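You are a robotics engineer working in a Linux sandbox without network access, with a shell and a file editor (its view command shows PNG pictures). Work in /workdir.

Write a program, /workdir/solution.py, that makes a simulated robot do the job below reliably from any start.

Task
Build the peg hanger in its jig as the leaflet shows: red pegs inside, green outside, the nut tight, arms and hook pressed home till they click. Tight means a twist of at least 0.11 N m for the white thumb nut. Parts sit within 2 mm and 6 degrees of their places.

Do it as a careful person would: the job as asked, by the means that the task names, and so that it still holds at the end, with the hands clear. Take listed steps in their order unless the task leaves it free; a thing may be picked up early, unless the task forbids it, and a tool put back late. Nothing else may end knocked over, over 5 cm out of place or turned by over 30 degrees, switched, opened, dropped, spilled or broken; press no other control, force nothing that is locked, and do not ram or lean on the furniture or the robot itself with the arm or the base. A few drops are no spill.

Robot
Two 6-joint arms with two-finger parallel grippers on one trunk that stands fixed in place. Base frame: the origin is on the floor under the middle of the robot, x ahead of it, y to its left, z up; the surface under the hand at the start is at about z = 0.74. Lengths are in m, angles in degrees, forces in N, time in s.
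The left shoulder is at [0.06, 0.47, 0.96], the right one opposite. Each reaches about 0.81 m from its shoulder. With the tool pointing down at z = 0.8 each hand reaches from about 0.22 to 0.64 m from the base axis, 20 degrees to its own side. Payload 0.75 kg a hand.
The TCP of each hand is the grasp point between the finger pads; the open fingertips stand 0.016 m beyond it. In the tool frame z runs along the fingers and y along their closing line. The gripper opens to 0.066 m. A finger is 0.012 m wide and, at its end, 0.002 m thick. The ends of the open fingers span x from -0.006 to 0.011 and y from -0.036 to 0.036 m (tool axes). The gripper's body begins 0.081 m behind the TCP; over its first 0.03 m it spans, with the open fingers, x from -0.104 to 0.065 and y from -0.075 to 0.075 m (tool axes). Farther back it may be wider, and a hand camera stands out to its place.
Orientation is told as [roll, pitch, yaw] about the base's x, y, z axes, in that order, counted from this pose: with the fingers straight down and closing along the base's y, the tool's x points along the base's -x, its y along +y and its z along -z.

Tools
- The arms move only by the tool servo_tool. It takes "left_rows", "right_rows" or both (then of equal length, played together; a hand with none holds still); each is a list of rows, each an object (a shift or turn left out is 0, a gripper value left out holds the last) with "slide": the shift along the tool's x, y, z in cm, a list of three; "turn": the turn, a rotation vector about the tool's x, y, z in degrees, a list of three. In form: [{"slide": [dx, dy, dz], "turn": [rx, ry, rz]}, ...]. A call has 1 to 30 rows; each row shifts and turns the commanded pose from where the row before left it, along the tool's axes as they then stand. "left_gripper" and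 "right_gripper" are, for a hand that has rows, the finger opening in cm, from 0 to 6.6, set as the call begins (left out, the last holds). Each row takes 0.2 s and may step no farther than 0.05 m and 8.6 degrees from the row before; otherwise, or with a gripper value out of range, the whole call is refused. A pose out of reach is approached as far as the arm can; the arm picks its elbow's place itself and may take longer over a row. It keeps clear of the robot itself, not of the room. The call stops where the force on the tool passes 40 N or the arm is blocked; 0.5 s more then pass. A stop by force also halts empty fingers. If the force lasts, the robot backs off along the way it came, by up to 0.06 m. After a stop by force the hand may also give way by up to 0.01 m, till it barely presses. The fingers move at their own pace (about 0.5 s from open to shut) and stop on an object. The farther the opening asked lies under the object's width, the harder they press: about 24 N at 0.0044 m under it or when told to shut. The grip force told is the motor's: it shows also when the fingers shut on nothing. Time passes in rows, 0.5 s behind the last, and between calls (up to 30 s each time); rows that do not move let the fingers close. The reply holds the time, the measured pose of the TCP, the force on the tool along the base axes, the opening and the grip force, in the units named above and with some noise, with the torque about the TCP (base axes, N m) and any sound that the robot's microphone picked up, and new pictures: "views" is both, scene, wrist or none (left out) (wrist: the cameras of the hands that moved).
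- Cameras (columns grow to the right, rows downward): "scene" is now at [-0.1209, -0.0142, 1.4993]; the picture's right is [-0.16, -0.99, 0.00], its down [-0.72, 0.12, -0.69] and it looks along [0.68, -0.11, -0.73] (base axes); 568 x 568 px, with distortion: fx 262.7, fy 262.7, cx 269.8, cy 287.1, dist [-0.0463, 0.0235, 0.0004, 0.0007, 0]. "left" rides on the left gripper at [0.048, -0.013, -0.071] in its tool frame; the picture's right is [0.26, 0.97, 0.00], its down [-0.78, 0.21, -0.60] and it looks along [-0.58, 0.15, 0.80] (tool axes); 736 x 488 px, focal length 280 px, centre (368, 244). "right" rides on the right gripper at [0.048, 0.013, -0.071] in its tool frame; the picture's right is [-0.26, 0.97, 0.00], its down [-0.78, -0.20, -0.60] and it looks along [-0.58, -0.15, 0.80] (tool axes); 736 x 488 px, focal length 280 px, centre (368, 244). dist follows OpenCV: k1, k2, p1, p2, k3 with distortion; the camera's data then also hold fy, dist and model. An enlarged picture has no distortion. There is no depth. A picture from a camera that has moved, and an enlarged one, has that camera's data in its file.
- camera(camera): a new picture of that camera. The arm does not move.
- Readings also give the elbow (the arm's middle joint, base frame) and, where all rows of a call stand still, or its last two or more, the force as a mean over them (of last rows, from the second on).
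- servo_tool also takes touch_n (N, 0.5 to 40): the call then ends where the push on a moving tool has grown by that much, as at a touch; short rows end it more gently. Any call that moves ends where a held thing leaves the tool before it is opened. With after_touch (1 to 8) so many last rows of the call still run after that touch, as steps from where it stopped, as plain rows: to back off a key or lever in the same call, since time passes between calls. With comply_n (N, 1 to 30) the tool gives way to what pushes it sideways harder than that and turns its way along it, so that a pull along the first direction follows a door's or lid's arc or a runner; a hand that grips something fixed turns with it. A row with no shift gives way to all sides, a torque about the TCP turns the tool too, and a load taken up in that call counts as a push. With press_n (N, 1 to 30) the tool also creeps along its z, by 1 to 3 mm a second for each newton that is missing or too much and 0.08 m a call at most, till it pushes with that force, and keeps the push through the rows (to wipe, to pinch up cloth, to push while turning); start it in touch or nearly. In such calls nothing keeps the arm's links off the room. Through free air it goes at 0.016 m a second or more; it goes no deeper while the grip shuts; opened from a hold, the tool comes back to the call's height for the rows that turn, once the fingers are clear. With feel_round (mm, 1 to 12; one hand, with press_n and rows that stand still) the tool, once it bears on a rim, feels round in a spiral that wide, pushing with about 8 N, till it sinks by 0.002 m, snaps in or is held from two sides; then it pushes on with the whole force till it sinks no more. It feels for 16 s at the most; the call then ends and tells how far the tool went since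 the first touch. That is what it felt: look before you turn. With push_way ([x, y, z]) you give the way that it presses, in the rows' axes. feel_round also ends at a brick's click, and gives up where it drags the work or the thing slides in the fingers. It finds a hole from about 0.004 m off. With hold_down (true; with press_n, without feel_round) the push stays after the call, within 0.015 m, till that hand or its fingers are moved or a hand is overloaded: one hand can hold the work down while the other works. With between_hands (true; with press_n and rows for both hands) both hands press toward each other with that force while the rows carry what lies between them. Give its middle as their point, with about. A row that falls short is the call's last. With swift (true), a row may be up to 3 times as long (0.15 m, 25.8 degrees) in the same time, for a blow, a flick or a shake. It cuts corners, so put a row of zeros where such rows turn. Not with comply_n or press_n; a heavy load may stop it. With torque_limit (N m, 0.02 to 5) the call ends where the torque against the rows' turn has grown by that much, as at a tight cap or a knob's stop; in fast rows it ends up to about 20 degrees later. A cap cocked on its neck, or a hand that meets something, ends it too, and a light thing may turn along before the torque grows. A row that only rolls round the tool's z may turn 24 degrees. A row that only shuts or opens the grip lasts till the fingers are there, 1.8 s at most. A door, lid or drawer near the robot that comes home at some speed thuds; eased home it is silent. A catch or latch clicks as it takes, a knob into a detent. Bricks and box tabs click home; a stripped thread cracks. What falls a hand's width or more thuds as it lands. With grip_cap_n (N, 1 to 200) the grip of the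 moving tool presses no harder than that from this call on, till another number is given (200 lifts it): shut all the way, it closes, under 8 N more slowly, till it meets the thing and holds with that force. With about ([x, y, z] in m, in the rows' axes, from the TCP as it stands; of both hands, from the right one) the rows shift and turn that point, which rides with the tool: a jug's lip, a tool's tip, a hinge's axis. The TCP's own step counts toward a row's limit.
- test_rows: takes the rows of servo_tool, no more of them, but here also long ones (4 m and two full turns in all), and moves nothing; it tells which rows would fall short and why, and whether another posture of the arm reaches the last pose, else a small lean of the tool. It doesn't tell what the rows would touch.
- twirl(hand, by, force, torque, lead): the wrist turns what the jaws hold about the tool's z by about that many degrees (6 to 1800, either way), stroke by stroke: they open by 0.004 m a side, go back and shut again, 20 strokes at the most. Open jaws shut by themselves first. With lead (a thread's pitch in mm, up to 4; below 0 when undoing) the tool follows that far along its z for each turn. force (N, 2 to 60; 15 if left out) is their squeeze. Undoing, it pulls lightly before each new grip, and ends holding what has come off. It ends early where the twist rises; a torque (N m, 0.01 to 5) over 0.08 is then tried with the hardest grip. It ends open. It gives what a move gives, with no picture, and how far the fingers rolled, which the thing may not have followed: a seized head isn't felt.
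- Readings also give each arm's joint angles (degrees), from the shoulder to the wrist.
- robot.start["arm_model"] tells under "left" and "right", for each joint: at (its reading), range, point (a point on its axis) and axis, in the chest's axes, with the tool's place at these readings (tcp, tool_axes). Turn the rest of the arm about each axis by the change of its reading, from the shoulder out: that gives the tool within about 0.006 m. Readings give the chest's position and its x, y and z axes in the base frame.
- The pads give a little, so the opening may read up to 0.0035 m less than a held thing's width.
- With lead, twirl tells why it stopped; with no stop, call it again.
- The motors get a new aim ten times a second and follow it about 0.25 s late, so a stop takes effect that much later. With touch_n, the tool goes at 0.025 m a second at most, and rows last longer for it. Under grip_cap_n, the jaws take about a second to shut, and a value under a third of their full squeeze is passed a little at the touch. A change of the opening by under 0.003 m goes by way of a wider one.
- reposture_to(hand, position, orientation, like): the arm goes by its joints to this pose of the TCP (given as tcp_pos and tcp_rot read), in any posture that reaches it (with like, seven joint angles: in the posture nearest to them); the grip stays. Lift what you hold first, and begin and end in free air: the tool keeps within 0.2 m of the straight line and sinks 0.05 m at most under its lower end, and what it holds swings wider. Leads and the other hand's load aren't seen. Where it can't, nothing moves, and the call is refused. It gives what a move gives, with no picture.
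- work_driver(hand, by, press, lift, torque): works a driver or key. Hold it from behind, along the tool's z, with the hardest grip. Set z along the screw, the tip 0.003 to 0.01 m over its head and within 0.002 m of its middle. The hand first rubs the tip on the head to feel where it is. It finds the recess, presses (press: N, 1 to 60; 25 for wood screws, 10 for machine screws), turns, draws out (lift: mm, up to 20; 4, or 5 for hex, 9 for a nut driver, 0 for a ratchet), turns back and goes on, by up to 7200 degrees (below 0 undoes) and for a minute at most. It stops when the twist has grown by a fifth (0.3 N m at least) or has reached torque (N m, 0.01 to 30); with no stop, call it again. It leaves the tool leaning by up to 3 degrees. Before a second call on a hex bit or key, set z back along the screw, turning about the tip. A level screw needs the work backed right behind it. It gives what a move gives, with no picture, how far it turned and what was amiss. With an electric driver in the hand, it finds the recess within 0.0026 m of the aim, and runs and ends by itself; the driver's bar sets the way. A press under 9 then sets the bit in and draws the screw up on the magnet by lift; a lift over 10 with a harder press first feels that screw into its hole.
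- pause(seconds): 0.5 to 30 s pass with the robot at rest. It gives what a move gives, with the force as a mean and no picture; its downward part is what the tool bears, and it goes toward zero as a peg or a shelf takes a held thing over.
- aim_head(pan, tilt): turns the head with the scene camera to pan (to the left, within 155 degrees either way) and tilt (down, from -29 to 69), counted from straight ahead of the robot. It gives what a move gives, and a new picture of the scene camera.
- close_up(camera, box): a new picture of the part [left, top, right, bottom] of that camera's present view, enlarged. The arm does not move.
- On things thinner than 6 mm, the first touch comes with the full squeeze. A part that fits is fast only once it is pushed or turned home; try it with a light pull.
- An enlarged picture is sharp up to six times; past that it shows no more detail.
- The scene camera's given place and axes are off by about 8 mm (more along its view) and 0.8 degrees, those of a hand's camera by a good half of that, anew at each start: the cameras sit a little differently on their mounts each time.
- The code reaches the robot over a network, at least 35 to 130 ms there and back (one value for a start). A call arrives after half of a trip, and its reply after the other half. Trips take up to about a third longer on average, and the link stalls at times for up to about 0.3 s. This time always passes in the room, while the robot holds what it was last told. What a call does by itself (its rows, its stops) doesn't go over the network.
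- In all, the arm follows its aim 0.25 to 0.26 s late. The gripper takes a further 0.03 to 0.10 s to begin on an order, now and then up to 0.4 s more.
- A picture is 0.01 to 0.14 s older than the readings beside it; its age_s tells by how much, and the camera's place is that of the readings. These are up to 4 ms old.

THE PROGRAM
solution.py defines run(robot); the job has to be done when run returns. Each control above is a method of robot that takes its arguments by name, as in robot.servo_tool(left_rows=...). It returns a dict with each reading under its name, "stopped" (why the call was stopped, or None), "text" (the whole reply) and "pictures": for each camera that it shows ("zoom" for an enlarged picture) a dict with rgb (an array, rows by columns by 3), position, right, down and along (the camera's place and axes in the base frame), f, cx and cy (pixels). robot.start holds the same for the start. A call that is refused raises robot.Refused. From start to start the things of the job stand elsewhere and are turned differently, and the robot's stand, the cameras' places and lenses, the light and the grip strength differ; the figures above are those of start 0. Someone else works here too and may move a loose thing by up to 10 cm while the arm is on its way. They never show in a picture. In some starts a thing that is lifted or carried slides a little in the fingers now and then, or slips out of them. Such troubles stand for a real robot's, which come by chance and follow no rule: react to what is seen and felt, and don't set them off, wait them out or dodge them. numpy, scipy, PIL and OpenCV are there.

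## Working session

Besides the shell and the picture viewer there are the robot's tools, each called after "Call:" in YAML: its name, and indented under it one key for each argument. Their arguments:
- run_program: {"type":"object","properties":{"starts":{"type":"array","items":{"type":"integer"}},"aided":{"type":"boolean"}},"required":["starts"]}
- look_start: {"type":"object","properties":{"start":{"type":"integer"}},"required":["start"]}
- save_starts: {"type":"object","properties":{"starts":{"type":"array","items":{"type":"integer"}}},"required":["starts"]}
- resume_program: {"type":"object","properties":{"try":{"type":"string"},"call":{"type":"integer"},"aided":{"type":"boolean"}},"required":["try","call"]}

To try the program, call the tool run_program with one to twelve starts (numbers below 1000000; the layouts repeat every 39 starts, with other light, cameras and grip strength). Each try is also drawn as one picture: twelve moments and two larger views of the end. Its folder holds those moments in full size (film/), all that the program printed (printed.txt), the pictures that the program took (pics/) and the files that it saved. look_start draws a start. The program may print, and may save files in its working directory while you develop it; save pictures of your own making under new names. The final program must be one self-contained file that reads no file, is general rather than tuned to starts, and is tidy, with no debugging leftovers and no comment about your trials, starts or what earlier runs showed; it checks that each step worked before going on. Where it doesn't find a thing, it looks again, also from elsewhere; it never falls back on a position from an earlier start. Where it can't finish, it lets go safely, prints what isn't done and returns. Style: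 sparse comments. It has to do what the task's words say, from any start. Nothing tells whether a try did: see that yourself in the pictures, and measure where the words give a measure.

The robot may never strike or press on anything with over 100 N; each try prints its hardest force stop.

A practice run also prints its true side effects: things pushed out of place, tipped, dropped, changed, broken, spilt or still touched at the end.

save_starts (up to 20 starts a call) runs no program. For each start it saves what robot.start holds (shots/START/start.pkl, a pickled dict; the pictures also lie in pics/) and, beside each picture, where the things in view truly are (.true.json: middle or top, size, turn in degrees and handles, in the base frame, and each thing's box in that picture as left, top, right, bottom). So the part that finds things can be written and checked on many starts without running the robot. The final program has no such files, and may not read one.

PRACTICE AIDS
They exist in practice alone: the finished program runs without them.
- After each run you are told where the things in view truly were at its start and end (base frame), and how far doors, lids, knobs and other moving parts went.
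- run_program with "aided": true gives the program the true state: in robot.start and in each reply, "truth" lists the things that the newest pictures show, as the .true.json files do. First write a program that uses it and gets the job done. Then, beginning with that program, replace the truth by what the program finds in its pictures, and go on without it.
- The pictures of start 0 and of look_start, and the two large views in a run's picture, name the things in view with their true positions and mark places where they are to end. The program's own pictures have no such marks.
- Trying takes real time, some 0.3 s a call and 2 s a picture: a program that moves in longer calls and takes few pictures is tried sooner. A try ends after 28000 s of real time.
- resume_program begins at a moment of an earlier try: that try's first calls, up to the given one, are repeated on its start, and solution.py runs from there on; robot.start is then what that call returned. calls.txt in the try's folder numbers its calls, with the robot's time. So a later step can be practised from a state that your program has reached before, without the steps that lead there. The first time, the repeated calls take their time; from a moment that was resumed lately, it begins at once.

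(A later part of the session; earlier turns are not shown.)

Call:
run_program:
  starts: [0,1,2,3,4,5,6,7,8]

```text
start 0: the program ran to its end; ended at 443 s after 444 calls; force stops 0; side effects: none; picture: runs/024_start0/film.png
truly, at the start (base frame, m): white hanger arm middle [0.619, 0.249, 0.759], turned -1.0 degrees; red hanging peg middle [0.511, -0.37, 0.792], turned -91.0 degrees; green hanging peg middle [0.591, -0.371, 0.792], turned -91.0 degrees; white hanger arm middle [0.618, 0.189, 0.759], turned -1.0 degrees; red hanging peg middle [0.511, -0.42, 0.792], turned -91.0 degrees; green hanging peg middle [0.591, -0.421, 0.792], turned -91.0 degrees; white hanger arm middle [0.617, 0.129, 0.759], turned -1.0 degrees; red hanging peg middle [0.51, -0.47, 0.792], turned -91.0 degrees; green hanging peg middle [0.59, -0.471, 0.792], turned -91.0 degrees; white hanger arm middle [0.616, 0.069, 0.759], turned -1.0 degrees; red hanging peg middle [0.51, -0.52, 0.792], turned -91.0 degrees; green hanging peg middle [0.59, -0.521, 0.792], turned -91.0 degrees; purple cover disc middle [0.501, 0.241, 0.754], turned 89.0 degrees; white thumb nut middle [0.499, 0.161, 0.755], turned 89.0 degrees; purple swivel hook middle [0.498, 0.081, 0.795], turned -91.0 degrees; orange t-shirt middle [0.611, 0.479, 0.775], its own corners (two of the hem, then the upper outer ends) [[0.583, 0.445, 0.746], [0.594, 0.503, 0.745], [0.579, 0.565, 0.745], [0.648, 0.431, 0.745]], the middle of its top edge [0.627, 0.535, 0.766], 20% lying open
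truly, at the end (base frame, m): white hanger arm middle [0.619, 0.249, 0.759], turned -1.0 degrees; red hanging peg middle [0.511, -0.37, 0.792], turned -91.0 degrees; green hanging peg middle [0.591, -0.371, 0.792], turned -91.0 degrees; white hanger arm middle [0.618, 0.189, 0.759], turned -1.0 degrees; red hanging peg middle [0.511, -0.42, 0.792], turned -91.0 degrees; green hanging peg middle [0.591, -0.421, 0.792], turned -91.0 degrees; white hanger arm middle [0.617, 0.129, 0.759], turned -1.0 degrees; red hanging peg middle [0.51, -0.47, 0.792], turned -91.0 degrees; green hanging peg middle [0.59, -0.471, 0.792], turned -91.0 degrees; white hanger arm middle [0.616, 0.069, 0.759], turned -1.0 degrees; red hanging peg middle [0.51, -0.52, 0.792], turned -91.0 degrees; green hanging peg middle [0.59, -0.521, 0.792], turned -91.0 degrees; purple cover disc middle [0.501, 0.242, 0.754], turned 89.0 degrees; white thumb nut middle [0.499, 0.162, 0.755], turned 89.0 degrees; purple swivel hook middle [0.335, -0.09, 0.786], turned -60.0 degrees; dish cloth middle [0.316, 0.494, 0.74], its own corners [[0.189, 0.624, 0.741], [0.184, 0.375, 0.741], [0.437, 0.368, 0.741], [0.441, 0.617, 0.741]], 100% lying open

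start 1: the program ran to its end; ended at 508 s after 469 calls; force stops 0; side effects: none; picture: runs/024_start1/film.png
truly, at the start (base frame, m): white hanger arm middle [0.616, 0.241, 0.759], turned 2.0 degrees; red hanging peg middle [0.52, -0.376, 0.792], turned -90.0 degrees; green hanging peg middle [0.6, -0.376, 0.792], turned -90.0 degrees; white hanger arm middle [0.618, 0.181, 0.759], turned 2.0 degrees; red hanging peg middle [0.52, -0.426, 0.792], turned -90.0 degrees; green hanging peg middle [0.6, -0.426, 0.792], turned -90.0 degrees; white hanger arm middle [0.619, 0.121, 0.759], turned 2.0 degrees; red hanging peg middle [0.52, -0.476, 0.792], turned -90.0 degrees; green hanging peg middle [0.6, -0.476, 0.792], turned -90.0 degrees; white hanger arm middle [0.621, 0.061, 0.759], turned 2.0 degrees; red hanging peg middle [0.519, -0.526, 0.792], turned -90.0 degrees; green hanging peg middle [0.599, -0.526, 0.792], turned -90.0 degrees; purple cover disc middle [0.498, 0.227, 0.754], turned 92.0 degrees; white thumb nut middle [0.5, 0.147, 0.755], turned 92.0 degrees; purple swivel hook middle [0.502, 0.067, 0.795], turned -88.0 degrees; peg board middle [0.57, -0.451, 0.777], turned -90.0 degrees
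truly, at the end (base frame, m): white hanger arm middle [0.616, 0.241, 0.759], turned 2.0 degrees; red hanging peg middle [0.52, -0.376, 0.792], turned -90.0 degrees; green hanging peg middle [0.6, -0.376, 0.792], turned -90.0 degrees; white hanger arm middle [0.618, 0.181, 0.759], turned 2.0 degrees; red hanging peg middle [0.52, -0.426, 0.792], turned -90.0 degrees; green hanging peg middle [0.6, -0.426, 0.792], turned -90.0 degrees; white hanger arm middle [0.619, 0.121, 0.759], turned 2.0 degrees; red hanging peg middle [0.52, -0.476, 0.792], turned -90.0 degrees; green hanging peg middle [0.6, -0.476, 0.792], turned -90.0 degrees; white hanger arm middle [0.621, 0.061, 0.759], turned 2.0 degrees; red hanging peg middle [0.519, -0.526, 0.792], turned -90.0 degrees; green hanging peg middle [0.599, -0.526, 0.792], turned -90.0 degrees; purple cover disc middle [0.498, 0.227, 0.754], turned 92.0 degrees; white thumb nut middle [0.5, 0.147, 0.755], turned 92.0 degrees; purple swivel hook middle [0.334, -0.093, 0.786], turned -60.0 degrees; dish cloth middle [0.316, 0.494, 0.74], its own corners [[0.189, 0.624, 0.741], [0.184, 0.375, 0.741], [0.437, 0.368, 0.741], [0.441, 0.617, 0.741]], 100% lying open

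start 2: the program ran to its end; ended at 509 s after 463 calls; force stops 0; side effects: none; picture: runs/024_start2/film.png
truly, at the start (base frame, m): white hanger arm middle [0.62, 0.255, 0.759], turned -4.0 degrees; red hanging peg middle [0.521, -0.367, 0.792], turned -94.0 degrees; green hanging peg middle [0.601, -0.374, 0.792], turned -94.0 degrees; white hanger arm middle [0.615, 0.195, 0.759], turned -4.0 degrees; red hanging peg middle [0.517, -0.417, 0.792], turned -94.0 degrees; green hanging peg middle [0.597, -0.423, 0.792], turned -94.0 degrees; white hanger arm middle [0.611, 0.135, 0.759], turned -4.0 degrees; red hanging peg middle [0.513, -0.467, 0.792], turned -94.0 degrees; green hanging peg middle [0.593, -0.473, 0.792], turned -94.0 degrees; white hanger arm middle [0.607, 0.075, 0.759], turned -4.0 degrees; red hanging peg middle [0.509, -0.517, 0.792], turned -94.0 degrees; green hanging peg middle [0.589, -0.523, 0.792], turned -94.0 degrees; purple cover disc middle [0.501, 0.253, 0.754], turned 86.0 degrees; white thumb nut middle [0.495, 0.174, 0.755], turned 86.0 degrees; purple swivel hook middle [0.489, 0.094, 0.795], turned -94.0 degrees; orange t-shirt middle [0.611, 0.479, 0.775], its own corners (two of the hem, then the upper outer ends) [[0.583, 0.445, 0.746], [0.594, 0.503, 0.745], [0.579, 0.565, 0.745], [0.648, 0.431, 0.745]], the middle of its top edge [0.627, 0.535, 0.766], 20% lying open
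truly, at the end (base frame, m): white hanger arm middle [0.62, 0.255, 0.759], turned -4.0 degrees; red hanging peg middle [0.521, -0.367, 0.792], turned -94.0 degrees; green hanging peg middle [0.601, -0.374, 0.792], turned -94.0 degrees; white hanger arm middle [0.615, 0.195, 0.759], turned -4.0 degrees; red hanging peg middle [0.517, -0.417, 0.792], turned -94.0 degrees; green hanging peg middle [0.597, -0.423, 0.792], turned -94.0 degrees; white hanger arm middle [0.611, 0.135, 0.759], turned -4.0 degrees; red hanging peg middle [0.513, -0.467, 0.792], turned -94.0 degrees; green hanging peg middle [0.593, -0.473, 0.792], turned -94.0 degrees; white hanger arm middle [0.607, 0.075, 0.759], turned -4.0 degrees; red hanging peg middle [0.509, -0.517, 0.792], turned -94.0 degrees; green hanging peg middle [0.589, -0.523, 0.792], turned -94.0 degrees; purple cover disc middle [0.501, 0.253, 0.754], turned 86.0 degrees; white thumb nut middle [0.495, 0.174, 0.755], turned 86.0 degrees; purple swivel hook middle [0.329, -0.096, 0.786], turned -61.0 degrees; dish cloth middle [0.316, 0.494, 0.74], its own corners [[0.189, 0.624, 0.741], [0.184, 0.375, 0.741], [0.437, 0.368, 0.741], [0.441, 0.617, 0.741]], 100% lying open

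start 3: the program ran to its end; ended at 448 s after 441 calls; force stops 0; side effects: none; picture: runs/024_start3/film.png
truly, at the start (base frame, m): white hanger arm middle [0.614, 0.245, 0.759], turned 0.0 degrees; red hanging peg middle [0.524, -0.375, 0.792], turned -89.0 degrees; green hanging peg middle [0.604, -0.374, 0.792], turned -89.0 degrees; white hanger arm middle [0.614, 0.185, 0.759], turned 0.0 degrees; red hanging peg middle [0.525, -0.425, 0.792], turned -89.0 degrees; green hanging peg middle [0.605, -0.424, 0.792], turned -89.0 degrees; white hanger arm middle [0.614, 0.125, 0.759], turned 0.0 degrees; red hanging peg middle [0.525, -0.475, 0.792], turned -89.0 degrees; green hanging peg middle [0.605, -0.474, 0.792], turned -89.0 degrees; white hanger arm middle [0.614, 0.065, 0.759], turned 0.0 degrees; red hanging peg middle [0.526, -0.525, 0.792], turned -89.0 degrees; green hanging peg middle [0.606, -0.524, 0.792], turned -89.0 degrees; purple cover disc middle [0.495, 0.235, 0.754], turned 90.0 degrees; white thumb nut middle [0.495, 0.155, 0.755], turned 90.0 degrees; purple swivel hook middle [0.495, 0.075, 0.795], turned -90.0 degrees; purple hanger hub middle [0.555, -0.15, 0.84], turned -90.0 degrees
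truly, at the end (base frame, m): white hanger arm middle [0.613, 0.245, 0.759], turned 0.0 degrees; red hanging peg middle [0.524, -0.375, 0.792], turned -89.0 degrees; green hanging peg middle [0.604, -0.374, 0.792], turned -89.0 degrees; white hanger arm middle [0.613, 0.185, 0.759], turned 0.0 degrees; red hanging peg middle [0.525, -0.425, 0.792], turned -89.0 degrees; green hanging peg middle [0.605, -0.424, 0.792], turned -89.0 degrees; white hanger arm middle [0.613, 0.125, 0.759], turned 0.0 degrees; red hanging peg middle [0.525, -0.475, 0.792], turned -89.0 degrees; green hanging peg middle [0.605, -0.474, 0.792], turned -89.0 degrees; white hanger arm middle [0.612, 0.065, 0.759], turned 0.0 degrees; red hanging peg middle [0.526, -0.525, 0.792], turned -89.0 degrees; green hanging peg middle [0.606, -0.524, 0.792], turned -89.0 degrees; purple cover disc middle [0.495, 0.236, 0.754], turned 90.0 degrees; white thumb nut middle [0.494, 0.156, 0.755], turned 90.0 degrees; purple swivel hook middle [0.332, -0.083, 0.786], turned -60.0 degrees; dish cloth middle [0.316, 0.494, 0.74], its own corners [[0.189, 0.624, 0.741], [0.184, 0.375, 0.741], [0.437, 0.368, 0.741], [0.441, 0.617, 0.741]], 100% lying open

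start 4: the program ran to its end; ended at 498 s after 452 calls; force stops 0; side effects: none; picture: runs/024_start4/film.png
truly, at the start (base frame, m): white hanger arm middle [0.62, 0.239, 0.759], turned -2.0 degrees; red hanging peg middle [0.524, -0.384, 0.792], turned -93.0 degrees; green hanging peg middle [0.604, -0.389, 0.792], turned -93.0 degrees; white hanger arm middle [0.618, 0.179, 0.759], turned -2.0 degrees; red hanging peg middle [0.522, -0.434, 0.792], turned -93.0 degrees; green hanging peg middle [0.601, -0.439, 0.792], turned -93.0 degrees; white hanger arm middle [0.616, 0.119, 0.759], turned -2.0 degrees; red hanging peg middle [0.519, -0.484, 0.792], turned -93.0 degrees; green hanging peg middle [0.599, -0.489, 0.792], turned -93.0 degrees; white hanger arm middle [0.613, 0.059, 0.759], turned -2.0 degrees; red hanging peg middle [0.516, -0.534, 0.792], turned -93.0 degrees; green hanging peg middle [0.596, -0.538, 0.792], turned -93.0 degrees; purple cover disc middle [0.502, 0.233, 0.754], turned 88.0 degrees; white thumb nut middle [0.498, 0.153, 0.755], turned 88.0 degrees; purple swivel hook middle [0.495, 0.073, 0.795], turned -92.0 degrees; purple hanger hub middle [0.555, -0.15, 0.84], turned -90.0 degrees
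truly, at the end (base frame, m): white hanger arm middle [0.62, 0.239, 0.759], turned -2.0 degrees; red hanging peg middle [0.524, -0.384, 0.792], turned -93.0 degrees; green hanging peg middle [0.604, -0.389, 0.792], turned -93.0 degrees; white hanger arm middle [0.618, 0.179, 0.759], turned -2.0 degrees; red hanging peg middle [0.522, -0.434, 0.792], turned -93.0 degrees; green hanging peg middle [0.601, -0.439, 0.792], turned -93.0 degrees; white hanger arm middle [0.616, 0.119, 0.759], turned -2.0 degrees; red hanging peg middle [0.519, -0.484, 0.792], turned -93.0 degrees; green hanging peg middle [0.599, -0.489, 0.792], turned -93.0 degrees; white hanger arm middle [0.613, 0.059, 0.759], turned -2.0 degrees; red hanging peg middle [0.516, -0.534, 0.792], turned -93.0 degrees; green hanging peg middle [0.596, -0.538, 0.792], turned -93.0 degrees; purple cover disc middle [0.502, 0.233, 0.754], turned 88.0 degrees; white thumb nut middle [0.498, 0.153, 0.755], turned 88.0 degrees; purple swivel hook middle [0.333, -0.09, 0.786], turned -60.0 degrees; dish cloth middle [0.316, 0.494, 0.74], its own corners [[0.189, 0.624, 0.741], [0.184, 0.375, 0.741], [0.437, 0.368, 0.741], [0.441, 0.617, 0.741]], 100% lying open

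start 5: the program ran to its end; ended at 497 s after 468 calls; force stops 0; side effects: none; picture: runs/024_start5/film.png
truly, at the start (base frame, m): white hanger arm middle [0.614, 0.245, 0.759], turned 0.0 degrees; red hanging peg middle [0.522, -0.377, 0.792], turned -94.0 degrees; green hanging peg middle [0.602, -0.383, 0.792], turned -94.0 degrees; white hanger arm middle [0.614, 0.185, 0.759], turned 0.0 degrees; red hanging peg middle [0.518, -0.427, 0.792], turned -94.0 degrees; green hanging peg middle [0.598, -0.433, 0.792], turned -94.0 degrees; white hanger arm middle [0.614, 0.125, 0.759], turned 0.0 degrees; red hanging peg middle [0.514, -0.477, 0.792], turned -94.0 degrees; green hanging peg middle [0.594, -0.483, 0.792], turned -94.0 degrees; white hanger arm middle [0.614, 0.065, 0.759], turned 0.0 degrees; red hanging peg middle [0.511, -0.527, 0.792], turned -94.0 degrees; green hanging peg middle [0.59, -0.533, 0.792], turned -94.0 degrees; purple cover disc middle [0.495, 0.235, 0.754], turned 90.0 degrees; white thumb nut middle [0.495, 0.155, 0.755], turned 90.0 degrees; purple swivel hook middle [0.495, 0.075, 0.795], turned -90.0 degrees; purple hanger hub middle [0.555, -0.15, 0.84], turned -90.0 degrees
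truly, at the end (base frame, m): white hanger arm middle [0.613, 0.245, 0.759], turned 0.0 degrees; red hanging peg middle [0.522, -0.377, 0.792], turned -94.0 degrees; green hanging peg middle [0.602, -0.383, 0.792], turned -94.0 degrees; white hanger arm middle [0.613, 0.185, 0.759], turned 0.0 degrees; red hanging peg middle [0.518, -0.427, 0.792], turned -94.0 degrees; green hanging peg middle [0.598, -0.433, 0.792], turned -94.0 degrees; white hanger arm middle [0.613, 0.125, 0.759], turned 0.0 degrees; red hanging peg middle [0.514, -0.477, 0.792], turned -94.0 degrees; green hanging peg middle [0.594, -0.483, 0.792], turned -94.0 degrees; white hanger arm middle [0.613, 0.065, 0.759], turned 0.0 degrees; red hanging peg middle [0.511, -0.527, 0.792], turned -94.0 degrees; green hanging peg middle [0.59, -0.533, 0.792], turned -94.0 degrees; purple cover disc middle [0.495, 0.236, 0.754], turned 90.0 degrees; white thumb nut middle [0.495, 0.156, 0.755], turned 90.0 degrees; purple swivel hook middle [0.335, -0.084, 0.786], turned -61.0 degrees; dish cloth middle [0.316, 0.494, 0.74], its own corners [[0.189, 0.624, 0.741], [0.184, 0.375, 0.741], [0.437, 0.368, 0.741], [0.441, 0.617, 0.741]], 100% lying open

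start 6: the program ran to its end; ended at 479 s after 447 calls; force stops 0; side effects: none; picture: runs/024_start6/film.png
truly, at the start (base frame, m): white hanger arm middle [0.614, 0.245, 0.759], turned 0.0 degrees; red hanging peg middle [0.526, -0.369, 0.792], turned -91.0 degrees; green hanging peg middle [0.606, -0.37, 0.792], turned -91.0 degrees; white hanger arm middle [0.614, 0.185, 0.759], turned 0.0 degrees; red hanging peg middle [0.526, -0.419, 0.792], turned -91.0 degrees; green hanging peg middle [0.606, -0.42, 0.792], turned -91.0 degrees; white hanger arm middle [0.614, 0.125, 0.759], turned 0.0 degrees; red hanging peg middle [0.525, -0.469, 0.792], turned -91.0 degrees; green hanging peg middle [0.605, -0.47, 0.792], turned -91.0 degrees; white hanger arm middle [0.614, 0.065, 0.759], turned 0.0 degrees; red hanging peg middle [0.524, -0.519, 0.792], turned -91.0 degrees; green hanging peg middle [0.604, -0.52, 0.792], turned -91.0 degrees; purple cover disc middle [0.495, 0.235, 0.754], turned 90.0 degrees; white thumb nut middle [0.495, 0.155, 0.755], turned 90.0 degrees; purple swivel hook middle [0.495, 0.075, 0.795], turned -90.0 degrees; arm board middle [0.575, 0.155, 0.75], turned -90.0 degrees
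truly, at the end (base frame, m): white hanger arm middle [0.614, 0.245, 0.759], turned 0.0 degrees; red hanging peg middle [0.526, -0.369, 0.792], turned -91.0 degrees; green hanging peg middle [0.606, -0.37, 0.792], turned -91.0 degrees; white hanger arm middle [0.614, 0.185, 0.759], turned 0.0 degrees; red hanging peg middle [0.526, -0.419, 0.792], turned -91.0 degrees; green hanging peg middle [0.606, -0.42, 0.792], turned -91.0 degrees; white hanger arm middle [0.614, 0.125, 0.759], turned 0.0 degrees; red hanging peg middle [0.525, -0.469, 0.792], turned -91.0 degrees; green hanging peg middle [0.605, -0.47, 0.792], turned -91.0 degrees; white hanger arm middle [0.614, 0.065, 0.759], turned 0.0 degrees; red hanging peg middle [0.524, -0.519, 0.792], turned -91.0 degrees; green hanging peg middle [0.604, -0.52, 0.792], turned -91.0 degrees; purple cover disc middle [0.495, 0.235, 0.754], turned 90.0 degrees; white thumb nut middle [0.495, 0.155, 0.755], turned 90.0 degrees; purple swivel hook middle [0.325, -0.097, 0.786], turned -61.0 degrees; dish cloth middle [0.316, 0.494, 0.74], its own corners [[0.189, 0.624, 0.741], [0.184, 0.375, 0.741], [0.437, 0.368, 0.741], [0.441, 0.617, 0.741]], 100% lying open

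start 7: the program ran to its end; ended at 475 s after 457 calls; force stops 0; side effects: none; picture: runs/024_start7/film.png
truly, at the start (base frame, m): white hanger arm middle [0.614, 0.245, 0.759], turned 0.0 degrees; red hanging peg middle [0.506, -0.384, 0.792], turned -86.0 degrees; green hanging peg middle [0.586, -0.378, 0.792], turned -86.0 degrees; white hanger arm middle [0.614, 0.185, 0.759], turned 0.0 degrees; red hanging peg middle [0.51, -0.434, 0.792], turned -86.0 degrees; green hanging peg middle [0.59, -0.427, 0.792], turned -86.0 degrees; white hanger arm middle [0.614, 0.125, 0.759], turned 0.0 degrees; red hanging peg middle [0.514, -0.483, 0.792], turned -86.0 degrees; green hanging peg middle [0.594, -0.477, 0.792], turned -86.0 degrees; white hanger arm middle [0.614, 0.065, 0.759], turned 0.0 degrees; red hanging peg middle [0.518, -0.533, 0.792], turned -86.0 degrees; green hanging peg middle [0.598, -0.527, 0.792], turned -86.0 degrees; purple cover disc middle [0.495, 0.235, 0.754], turned 90.0 degrees; white thumb nut middle [0.495, 0.155, 0.755], turned 90.0 degrees; purple swivel hook middle [0.495, 0.075, 0.795], turned -90.0 degrees; peg board middle [0.562, -0.455, 0.777], turned -86.0 degrees
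truly, at the end (base frame, m): white hanger arm middle [0.613, 0.245, 0.759], turned 0.0 degrees; red hanging peg middle [0.506, -0.384, 0.792], turned -86.0 degrees; green hanging peg middle [0.586, -0.378, 0.792], turned -86.0 degrees; white hanger arm middle [0.613, 0.185, 0.759], turned 0.0 degrees; red hanging peg middle [0.51, -0.434, 0.792], turned -86.0 degrees; green hanging peg middle [0.59, -0.427, 0.792], turned -86.0 degrees; white hanger arm middle [0.613, 0.125, 0.759], turned 0.0 degrees; red hanging peg middle [0.514, -0.483, 0.792], turned -86.0 degrees; green hanging peg middle [0.594, -0.477, 0.792], turned -86.0 degrees; white hanger arm middle [0.613, 0.065, 0.759], turned 0.0 degrees; red hanging peg middle [0.518, -0.533, 0.792], turned -86.0 degrees; green hanging peg middle [0.598, -0.527, 0.792], turned -86.0 degrees; purple cover disc middle [0.495, 0.235, 0.754], turned 90.0 degrees; white thumb nut middle [0.494, 0.155, 0.755], turned 90.0 degrees; purple swivel hook middle [0.334, -0.091, 0.786], turned -60.0 degrees; dish cloth middle [0.316, 0.494, 0.74], its own corners [[0.189, 0.624, 0.741], [0.184, 0.375, 0.741], [0.437, 0.368, 0.741], [0.441, 0.617, 0.741]], 100% lying open

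start 8: the program ran to its end; ended at 485 s after 464 calls; force stops 0; side effects: none; picture: runs/024_start8/film.png
truly, at the start (base frame, m): white hanger arm middle [0.616, 0.254, 0.759], turned -3.0 degrees; red hanging peg middle [0.52, -0.377, 0.792], turned -89.0 degrees; green hanging peg middle [0.6, -0.376, 0.792], turned -89.0 degrees; white hanger arm middle [0.613, 0.194, 0.759], turned -3.0 degrees; red hanging peg middle [0.521, -0.427, 0.792], turned -89.0 degrees; green hanging peg middle [0.601, -0.426, 0.792], turned -89.0 degrees; white hanger arm middle [0.61, 0.134, 0.759], turned -3.0 degrees; red hanging peg middle [0.522, -0.477, 0.792], turned -89.0 degrees; green hanging peg middle [0.602, -0.476, 0.792], turned -89.0 degrees; white hanger arm middle [0.608, 0.074, 0.759], turned -3.0 degrees; red hanging peg middle [0.524, -0.527, 0.792], turned -89.0 degrees; green hanging peg middle [0.604, -0.526, 0.792], turned -89.0 degrees; purple cover disc middle [0.497, 0.249, 0.754], turned 87.0 degrees; white thumb nut middle [0.494, 0.169, 0.755], turned 87.0 degrees; purple swivel hook middle [0.49, 0.089, 0.795], turned -93.0 degrees; peg board middle [0.572, -0.451, 0.777], turned -89.0 degrees
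truly, at the end (base frame, m): white hanger arm middle [0.616, 0.254, 0.759], turned -3.0 degrees; red hanging peg middle [0.52, -0.377, 0.792], turned -89.0 degrees; green hanging peg middle [0.6, -0.376, 0.792], turned -89.0 degrees; white hanger arm middle [0.613, 0.194, 0.759], turned -3.0 degrees; red hanging peg middle [0.521, -0.427, 0.792], turned -89.0 degrees; green hanging peg middle [0.601, -0.426, 0.792], turned -89.0 degrees; white hanger arm middle [0.61, 0.134, 0.759], turned -3.0 degrees; red hanging peg middle [0.522, -0.477, 0.792], turned -89.0 degrees; green hanging peg middle [0.602, -0.476, 0.792], turned -89.0 degrees; white hanger arm middle [0.608, 0.074, 0.759], turned -3.0 degrees; red hanging peg middle [0.524, -0.527, 0.792], turned -89.0 degrees; green hanging peg middle [0.604, -0.526, 0.792], turned -89.0 degrees; purple cover disc middle [0.497, 0.249, 0.754], turned 87.0 degrees; white thumb nut middle [0.494, 0.169, 0.755], turned 87.0 degrees; purple swivel hook middle [0.326, -0.091, 0.786], turned -60.0 degrees; dish cloth middle [0.316, 0.494, 0.74], its own corners [[0.188, 0.624, 0.741], [0.184, 0.375, 0.741], [0.437, 0.368, 0.741], [0.441, 0.618, 0.741]], 100% lying open
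```

```bash
cd /workdir; ls dev; wc -l dev/p*.py; for d in runs/024_start*; do grep RESULT $d/trace.txt | head -8; done | head -60
```

```text
an1.py
an10.py
an11.py
an12.py
an13.py
an2.py
an3.py
an4.py
an5.py
an6.py
an7.py
an8.py
an9.py
ba.py
cams.pkl
cams2.pkl
crop.py
cs.py
cs2.py
dbg.py
e0.py
e1.py
e10.py
e2.py
e3.py
e4.py
e5.py
e6.py
e7.py
e8.py
e9.py
ed.py
exp0.py
fcams.pkl
g_board.py
g_finger.py
g_hub.py
g_rack.py
kin.py
mk.py
mont.py
p1_geom.py
p2_vision.py
p3_things.py
p4_belief.py
p5_hand.py
p6_bench.py
p7_job.py
pegfit.py
plot.py
r2.sh
reg.py
reg2.py
shapefit.py
sim0.py
sim1.py
sim2.py
sim3.py
spot0.py
tools.py
v1.py
v2.py
view.py
  199 dev/p1_geom.py
  210 dev/p2_vision.py
   81 dev/p3_things.py
  237 dev/p4_belief.py
  159 dev/p5_hand.py
  399 dev/p6_bench.py
  582 dev/p7_job.py
   24 dev/pegfit.py
   11 dev/plot.py
 1902 total
  66 RESULT 3 gap 1.6 tilt 0.3 moved [ 0.2 -0.9 -0.1] 0.8405797101449275 0.9426229508196722
  85 RESULT 3 gap 0.4 tilt 0.6 moved [ 0.3 -0.9  0.3] 0.8260869565217391 0.957983193277311
 103 RESULT 3 gap 0.5 tilt 0.4 moved [-0.3 -0.  -0.2] 0.7575757575757576 0.9416666666666667
 125 RESULT 3 gap -0.2 tilt 0.8 moved [ 0.1 -0.2  0.1] 0.7605633802816901 0.9661016949152542
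 143 RESULT 3 gap 0.3 tilt 0.6 moved [ 0.5  0.5 -1.3] 0.8283582089552238 0.9572649572649573
 163 RESULT 3 gap -0.0 tilt 0.8 moved [ 0.7  0.6 -1.5] 0.8308823529411765 0.9426229508196722
 185 RESULT 3 gap 0.4 tilt 0.5 moved [ 0.  -0.2  0. ] 0.7987421383647799 0.9421487603305785
 202 RESULT 3 gap 4.4 tilt 0.4 moved [-0.5  1.9 -2. ] 0.7905405405405406 0.9586776859504132
  65 RESULT 4 gap -1.1 tilt 0.5 moved [-0.1  0.   0.1] 0.7947368421052632 0.8677685950413223
  86 RESULT 4 gap -0.2 tilt 0.4 moved [-0.  0. -0.] 0.7640449438202247 0.9051724137931034
 107 RESULT 4 gap -0.3 tilt 0.7 moved [ 0.  -0.   0.1] 0.6666666666666666 0.9083333333333333
 128 RESULT 4 gap -0.4 tilt 0.5 moved [0.  0.  0.1] 0.6726190476190477 0.8938053097345132
 155 RESULT 4 gap -0.2 tilt 0.5 moved [-0.  -0.1  0. ] 0.6954022988505747 0.911504424778761
 175 RESULT 4 gap -0.1 tilt 0.3 moved [-0.  -0.   0.1] 0.6892655367231638 0.912621359223301
 196 RESULT 4 gap -0.2 tilt 0.6 moved [-0.1  0.   0. ] 0.7440476190476191 0.9313725490196079
 224 RESULT 4 gap 0.3 tilt 0.5 moved [0. 0. 0.] 0.7068965517241379 0.9108910891089109
  70 RESULT 5 gap 2.1 tilt 0.6 moved [ 0.2 -0.6  0.5] 0.9389312977099237 0.9834710743801653
  93 RESULT 5 gap 1.2 tilt 0.3 moved [-0.3 -0.3  0.2] 0.9496402877697842 0.9743589743589743
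 114 RESULT 5 gap 4.1 tilt 0.6 moved [1.  0.5 0.1] 0.9153846153846154 0.975
 134 RESULT 5 gap 1.2 tilt 0.7 moved [ 0.1  0.1 -0.1] 0.9496402877697842 0.9663865546218487
 154 RESULT 5 gap 0.7 tilt 0.9 moved [ 0.4 -0.9  2.6] 0.9295774647887324 0.975
 172 RESULT 5 gap 2.3 tilt 0.3 moved [-0.4 -0.1  0.3] 0.9214285714285714 0.975609756097561
 191 RESULT 5 gap 1.0 tilt 0.4 moved [ 0.1 -0.9  0.2] 0.9357142857142857 0.9836065573770492
 211 RESULT 5 gap 0.7 tilt 0.5 moved [ 0.  -1.3 -0.1] 0.920863309352518 0.9572649572649573
  64 RESULT 3 gap 1.6 tilt 0.2 moved [-0.8  1.8 -3.2] 0.8555555555555555 0.9831932773109243
  81 RESULT 3 gap 0.5 tilt 0.7 moved [ 0.   0.1 -0.1] 0.8480392156862745 0.9834710743801653
 106 RESULT 3 gap -0.1 tilt 0.5 moved [-0.1 -0.3 -0.6] 0.8478260869565217 0.9831932773109243
 126 RESULT 3 gap 0.1 tilt 0.5 moved [ 0.5 -1.1  0.1] 0.8601036269430051 0.9831932773109243
 143 RESULT 3 gap 0.2 tilt 0.5 moved [-0.1  0.5 -2.3] 0.8378378378378378 0.9821428571428571
 162 RESULT 3 gap 1.3 tilt 0.1 moved [ 1.1  0.5 -0.3] 0.8666666666666667 0.9705882352941176
 180 RESULT 3 gap 0.6 tilt 0.2 moved [-0.2  0.2 -0.5] 0.8235294117647058 0.9711538461538461
 202 RESULT 3 gap 1.6 tilt 0.3 moved [ 1.5  0.3 -0.2] 0.8820224719101124 0.9809523809523809
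  68 RESULT 4 gap -1.4 tilt 0.4 moved [ 0.  -0.1  0.1] 0.6847290640394089 0.9661016949152542
  87 RESULT 4 gap 0.0 tilt 0.5 moved [-0.   0.   0.1] 0.6613756613756614 0.9666666666666667
 107 RESULT 4 gap -0.4 tilt 0.6 moved [-0.  0.  0.] 0.6736842105263158 0.9482758620689655
 127 RESULT 4 gap -0.1 tilt 0.3 moved [-0.1  0.   0. ] 0.6847826086956522 0.9504950495049505
 148 RESULT 4 gap -0.3 tilt 0.4 moved [-0.1 -0.1  0.1] 0.7039106145251397 0.97
 169 RESULT 4 gap -0.6 tilt 0.4 moved [-0.1  0.   0. ] 0.6994818652849741 0.9716981132075472
 195 RESULT 4 gap -0.5 tilt 0.3 moved [-0.1 -0.   0. ] 0.6542553191489362 0.9711538461538461
 213 RESULT 4 gap -0.5 tilt 0.4 moved [0.  0.  0.1] 0.6421052631578947 0.9519230769230769
  73 RESULT 5 gap -1.0 tilt 0.7 moved [ 0.1  0.7 -1.9] 0.9716312056737588 0.9917355371900827
  96 RESULT 5 gap 1.3 tilt 0.4 moved [-0.   0.4 -0.1] 0.9256198347107438 0.9917355371900827
 115 RESULT 5 gap -0.1 tilt 1.2 moved [0.1 0.3 0.1] 0.9758064516129032 0.9916666666666667
 138 RESULT 5 gap 2.5 tilt 0.6 moved [ 0.1 -0.1  0.2] 0.9256198347107438 0.99
 161 RESULT 5 gap 3.9 tilt 0.4 moved [ 0.1 -0.2  0.2] 0.9180327868852459 1.0
 181 RESULT 5 gap 1.7 tilt 0.4 moved [ 0.4 -1.   0.7] 0.9590163934426229 0.9807692307692307
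 201 RESULT 5 gap 0.3 tilt 1.0 moved [-1.1  0.4 -1.3] 0.9666666666666667 0.9702970297029703
 222 RESULT 5 gap 3.2 tilt 0.1 moved [-0.   0.4 -0. ] 0.9572649572649573 0.9900990099009901
  66 RESULT 3 gap 1.1 tilt 0.2 moved [-0.3  1.5 -1.1] 0.7166666666666667 0.8925619834710744
  83 RESULT 3 gap 1.6 tilt 0.4 moved [ 0.   0.2 -0.4] 0.7657142857142857 0.9159663865546218
 103 RESULT 3 gap 0.1 tilt 0.9 moved [-0.6  0.9 -3.1] 0.7083333333333334 0.9090909090909091
 121 RESULT 3 gap 0.1 tilt 0.5 moved [-0.  -0.2 -1.2] 0.7202072538860104 0.9159663865546218
 143 RESULT 3 gap 0.2 tilt 0.8 moved [-1.3 -1.1 -0.1] 0.7393617021276596 0.907563025210084
 161 RESULT 3 gap 0.4 tilt 0.8 moved [-0.4  0.4 -2. ] 0.7407407407407407 0.8760330578512396
 179 RESULT 3 gap 2.1 tilt 0.3 moved [ 1.1 -0.  -0.9] 0.7647058823529411 0.9035087719298246
 202 RESULT 3 gap -0.0 tilt 0.1 moved [-0.6  1.3 -1.8] 0.6836734693877551 0.923728813559322
  71 RESULT 4 gap -0.1 tilt 0.6 moved [ 1.   1.9 -4. ] 1.0 0.9666666666666667
  90 RESULT 4 gap -0.2 tilt 0.5 moved [ 0.5  1.8 -4.2] 1.0 0.9741379310344828
 111 RESULT 4 gap -0.1 tilt 0.3 moved [ 0.2  1.2 -2.2] 0.9852941176470589 0.9672131147540983
 130 RESULT 4 gap -0.2 tilt 0.4 moved [ 0.5  1.2 -3.6] 1.0 0.9829059829059829
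```

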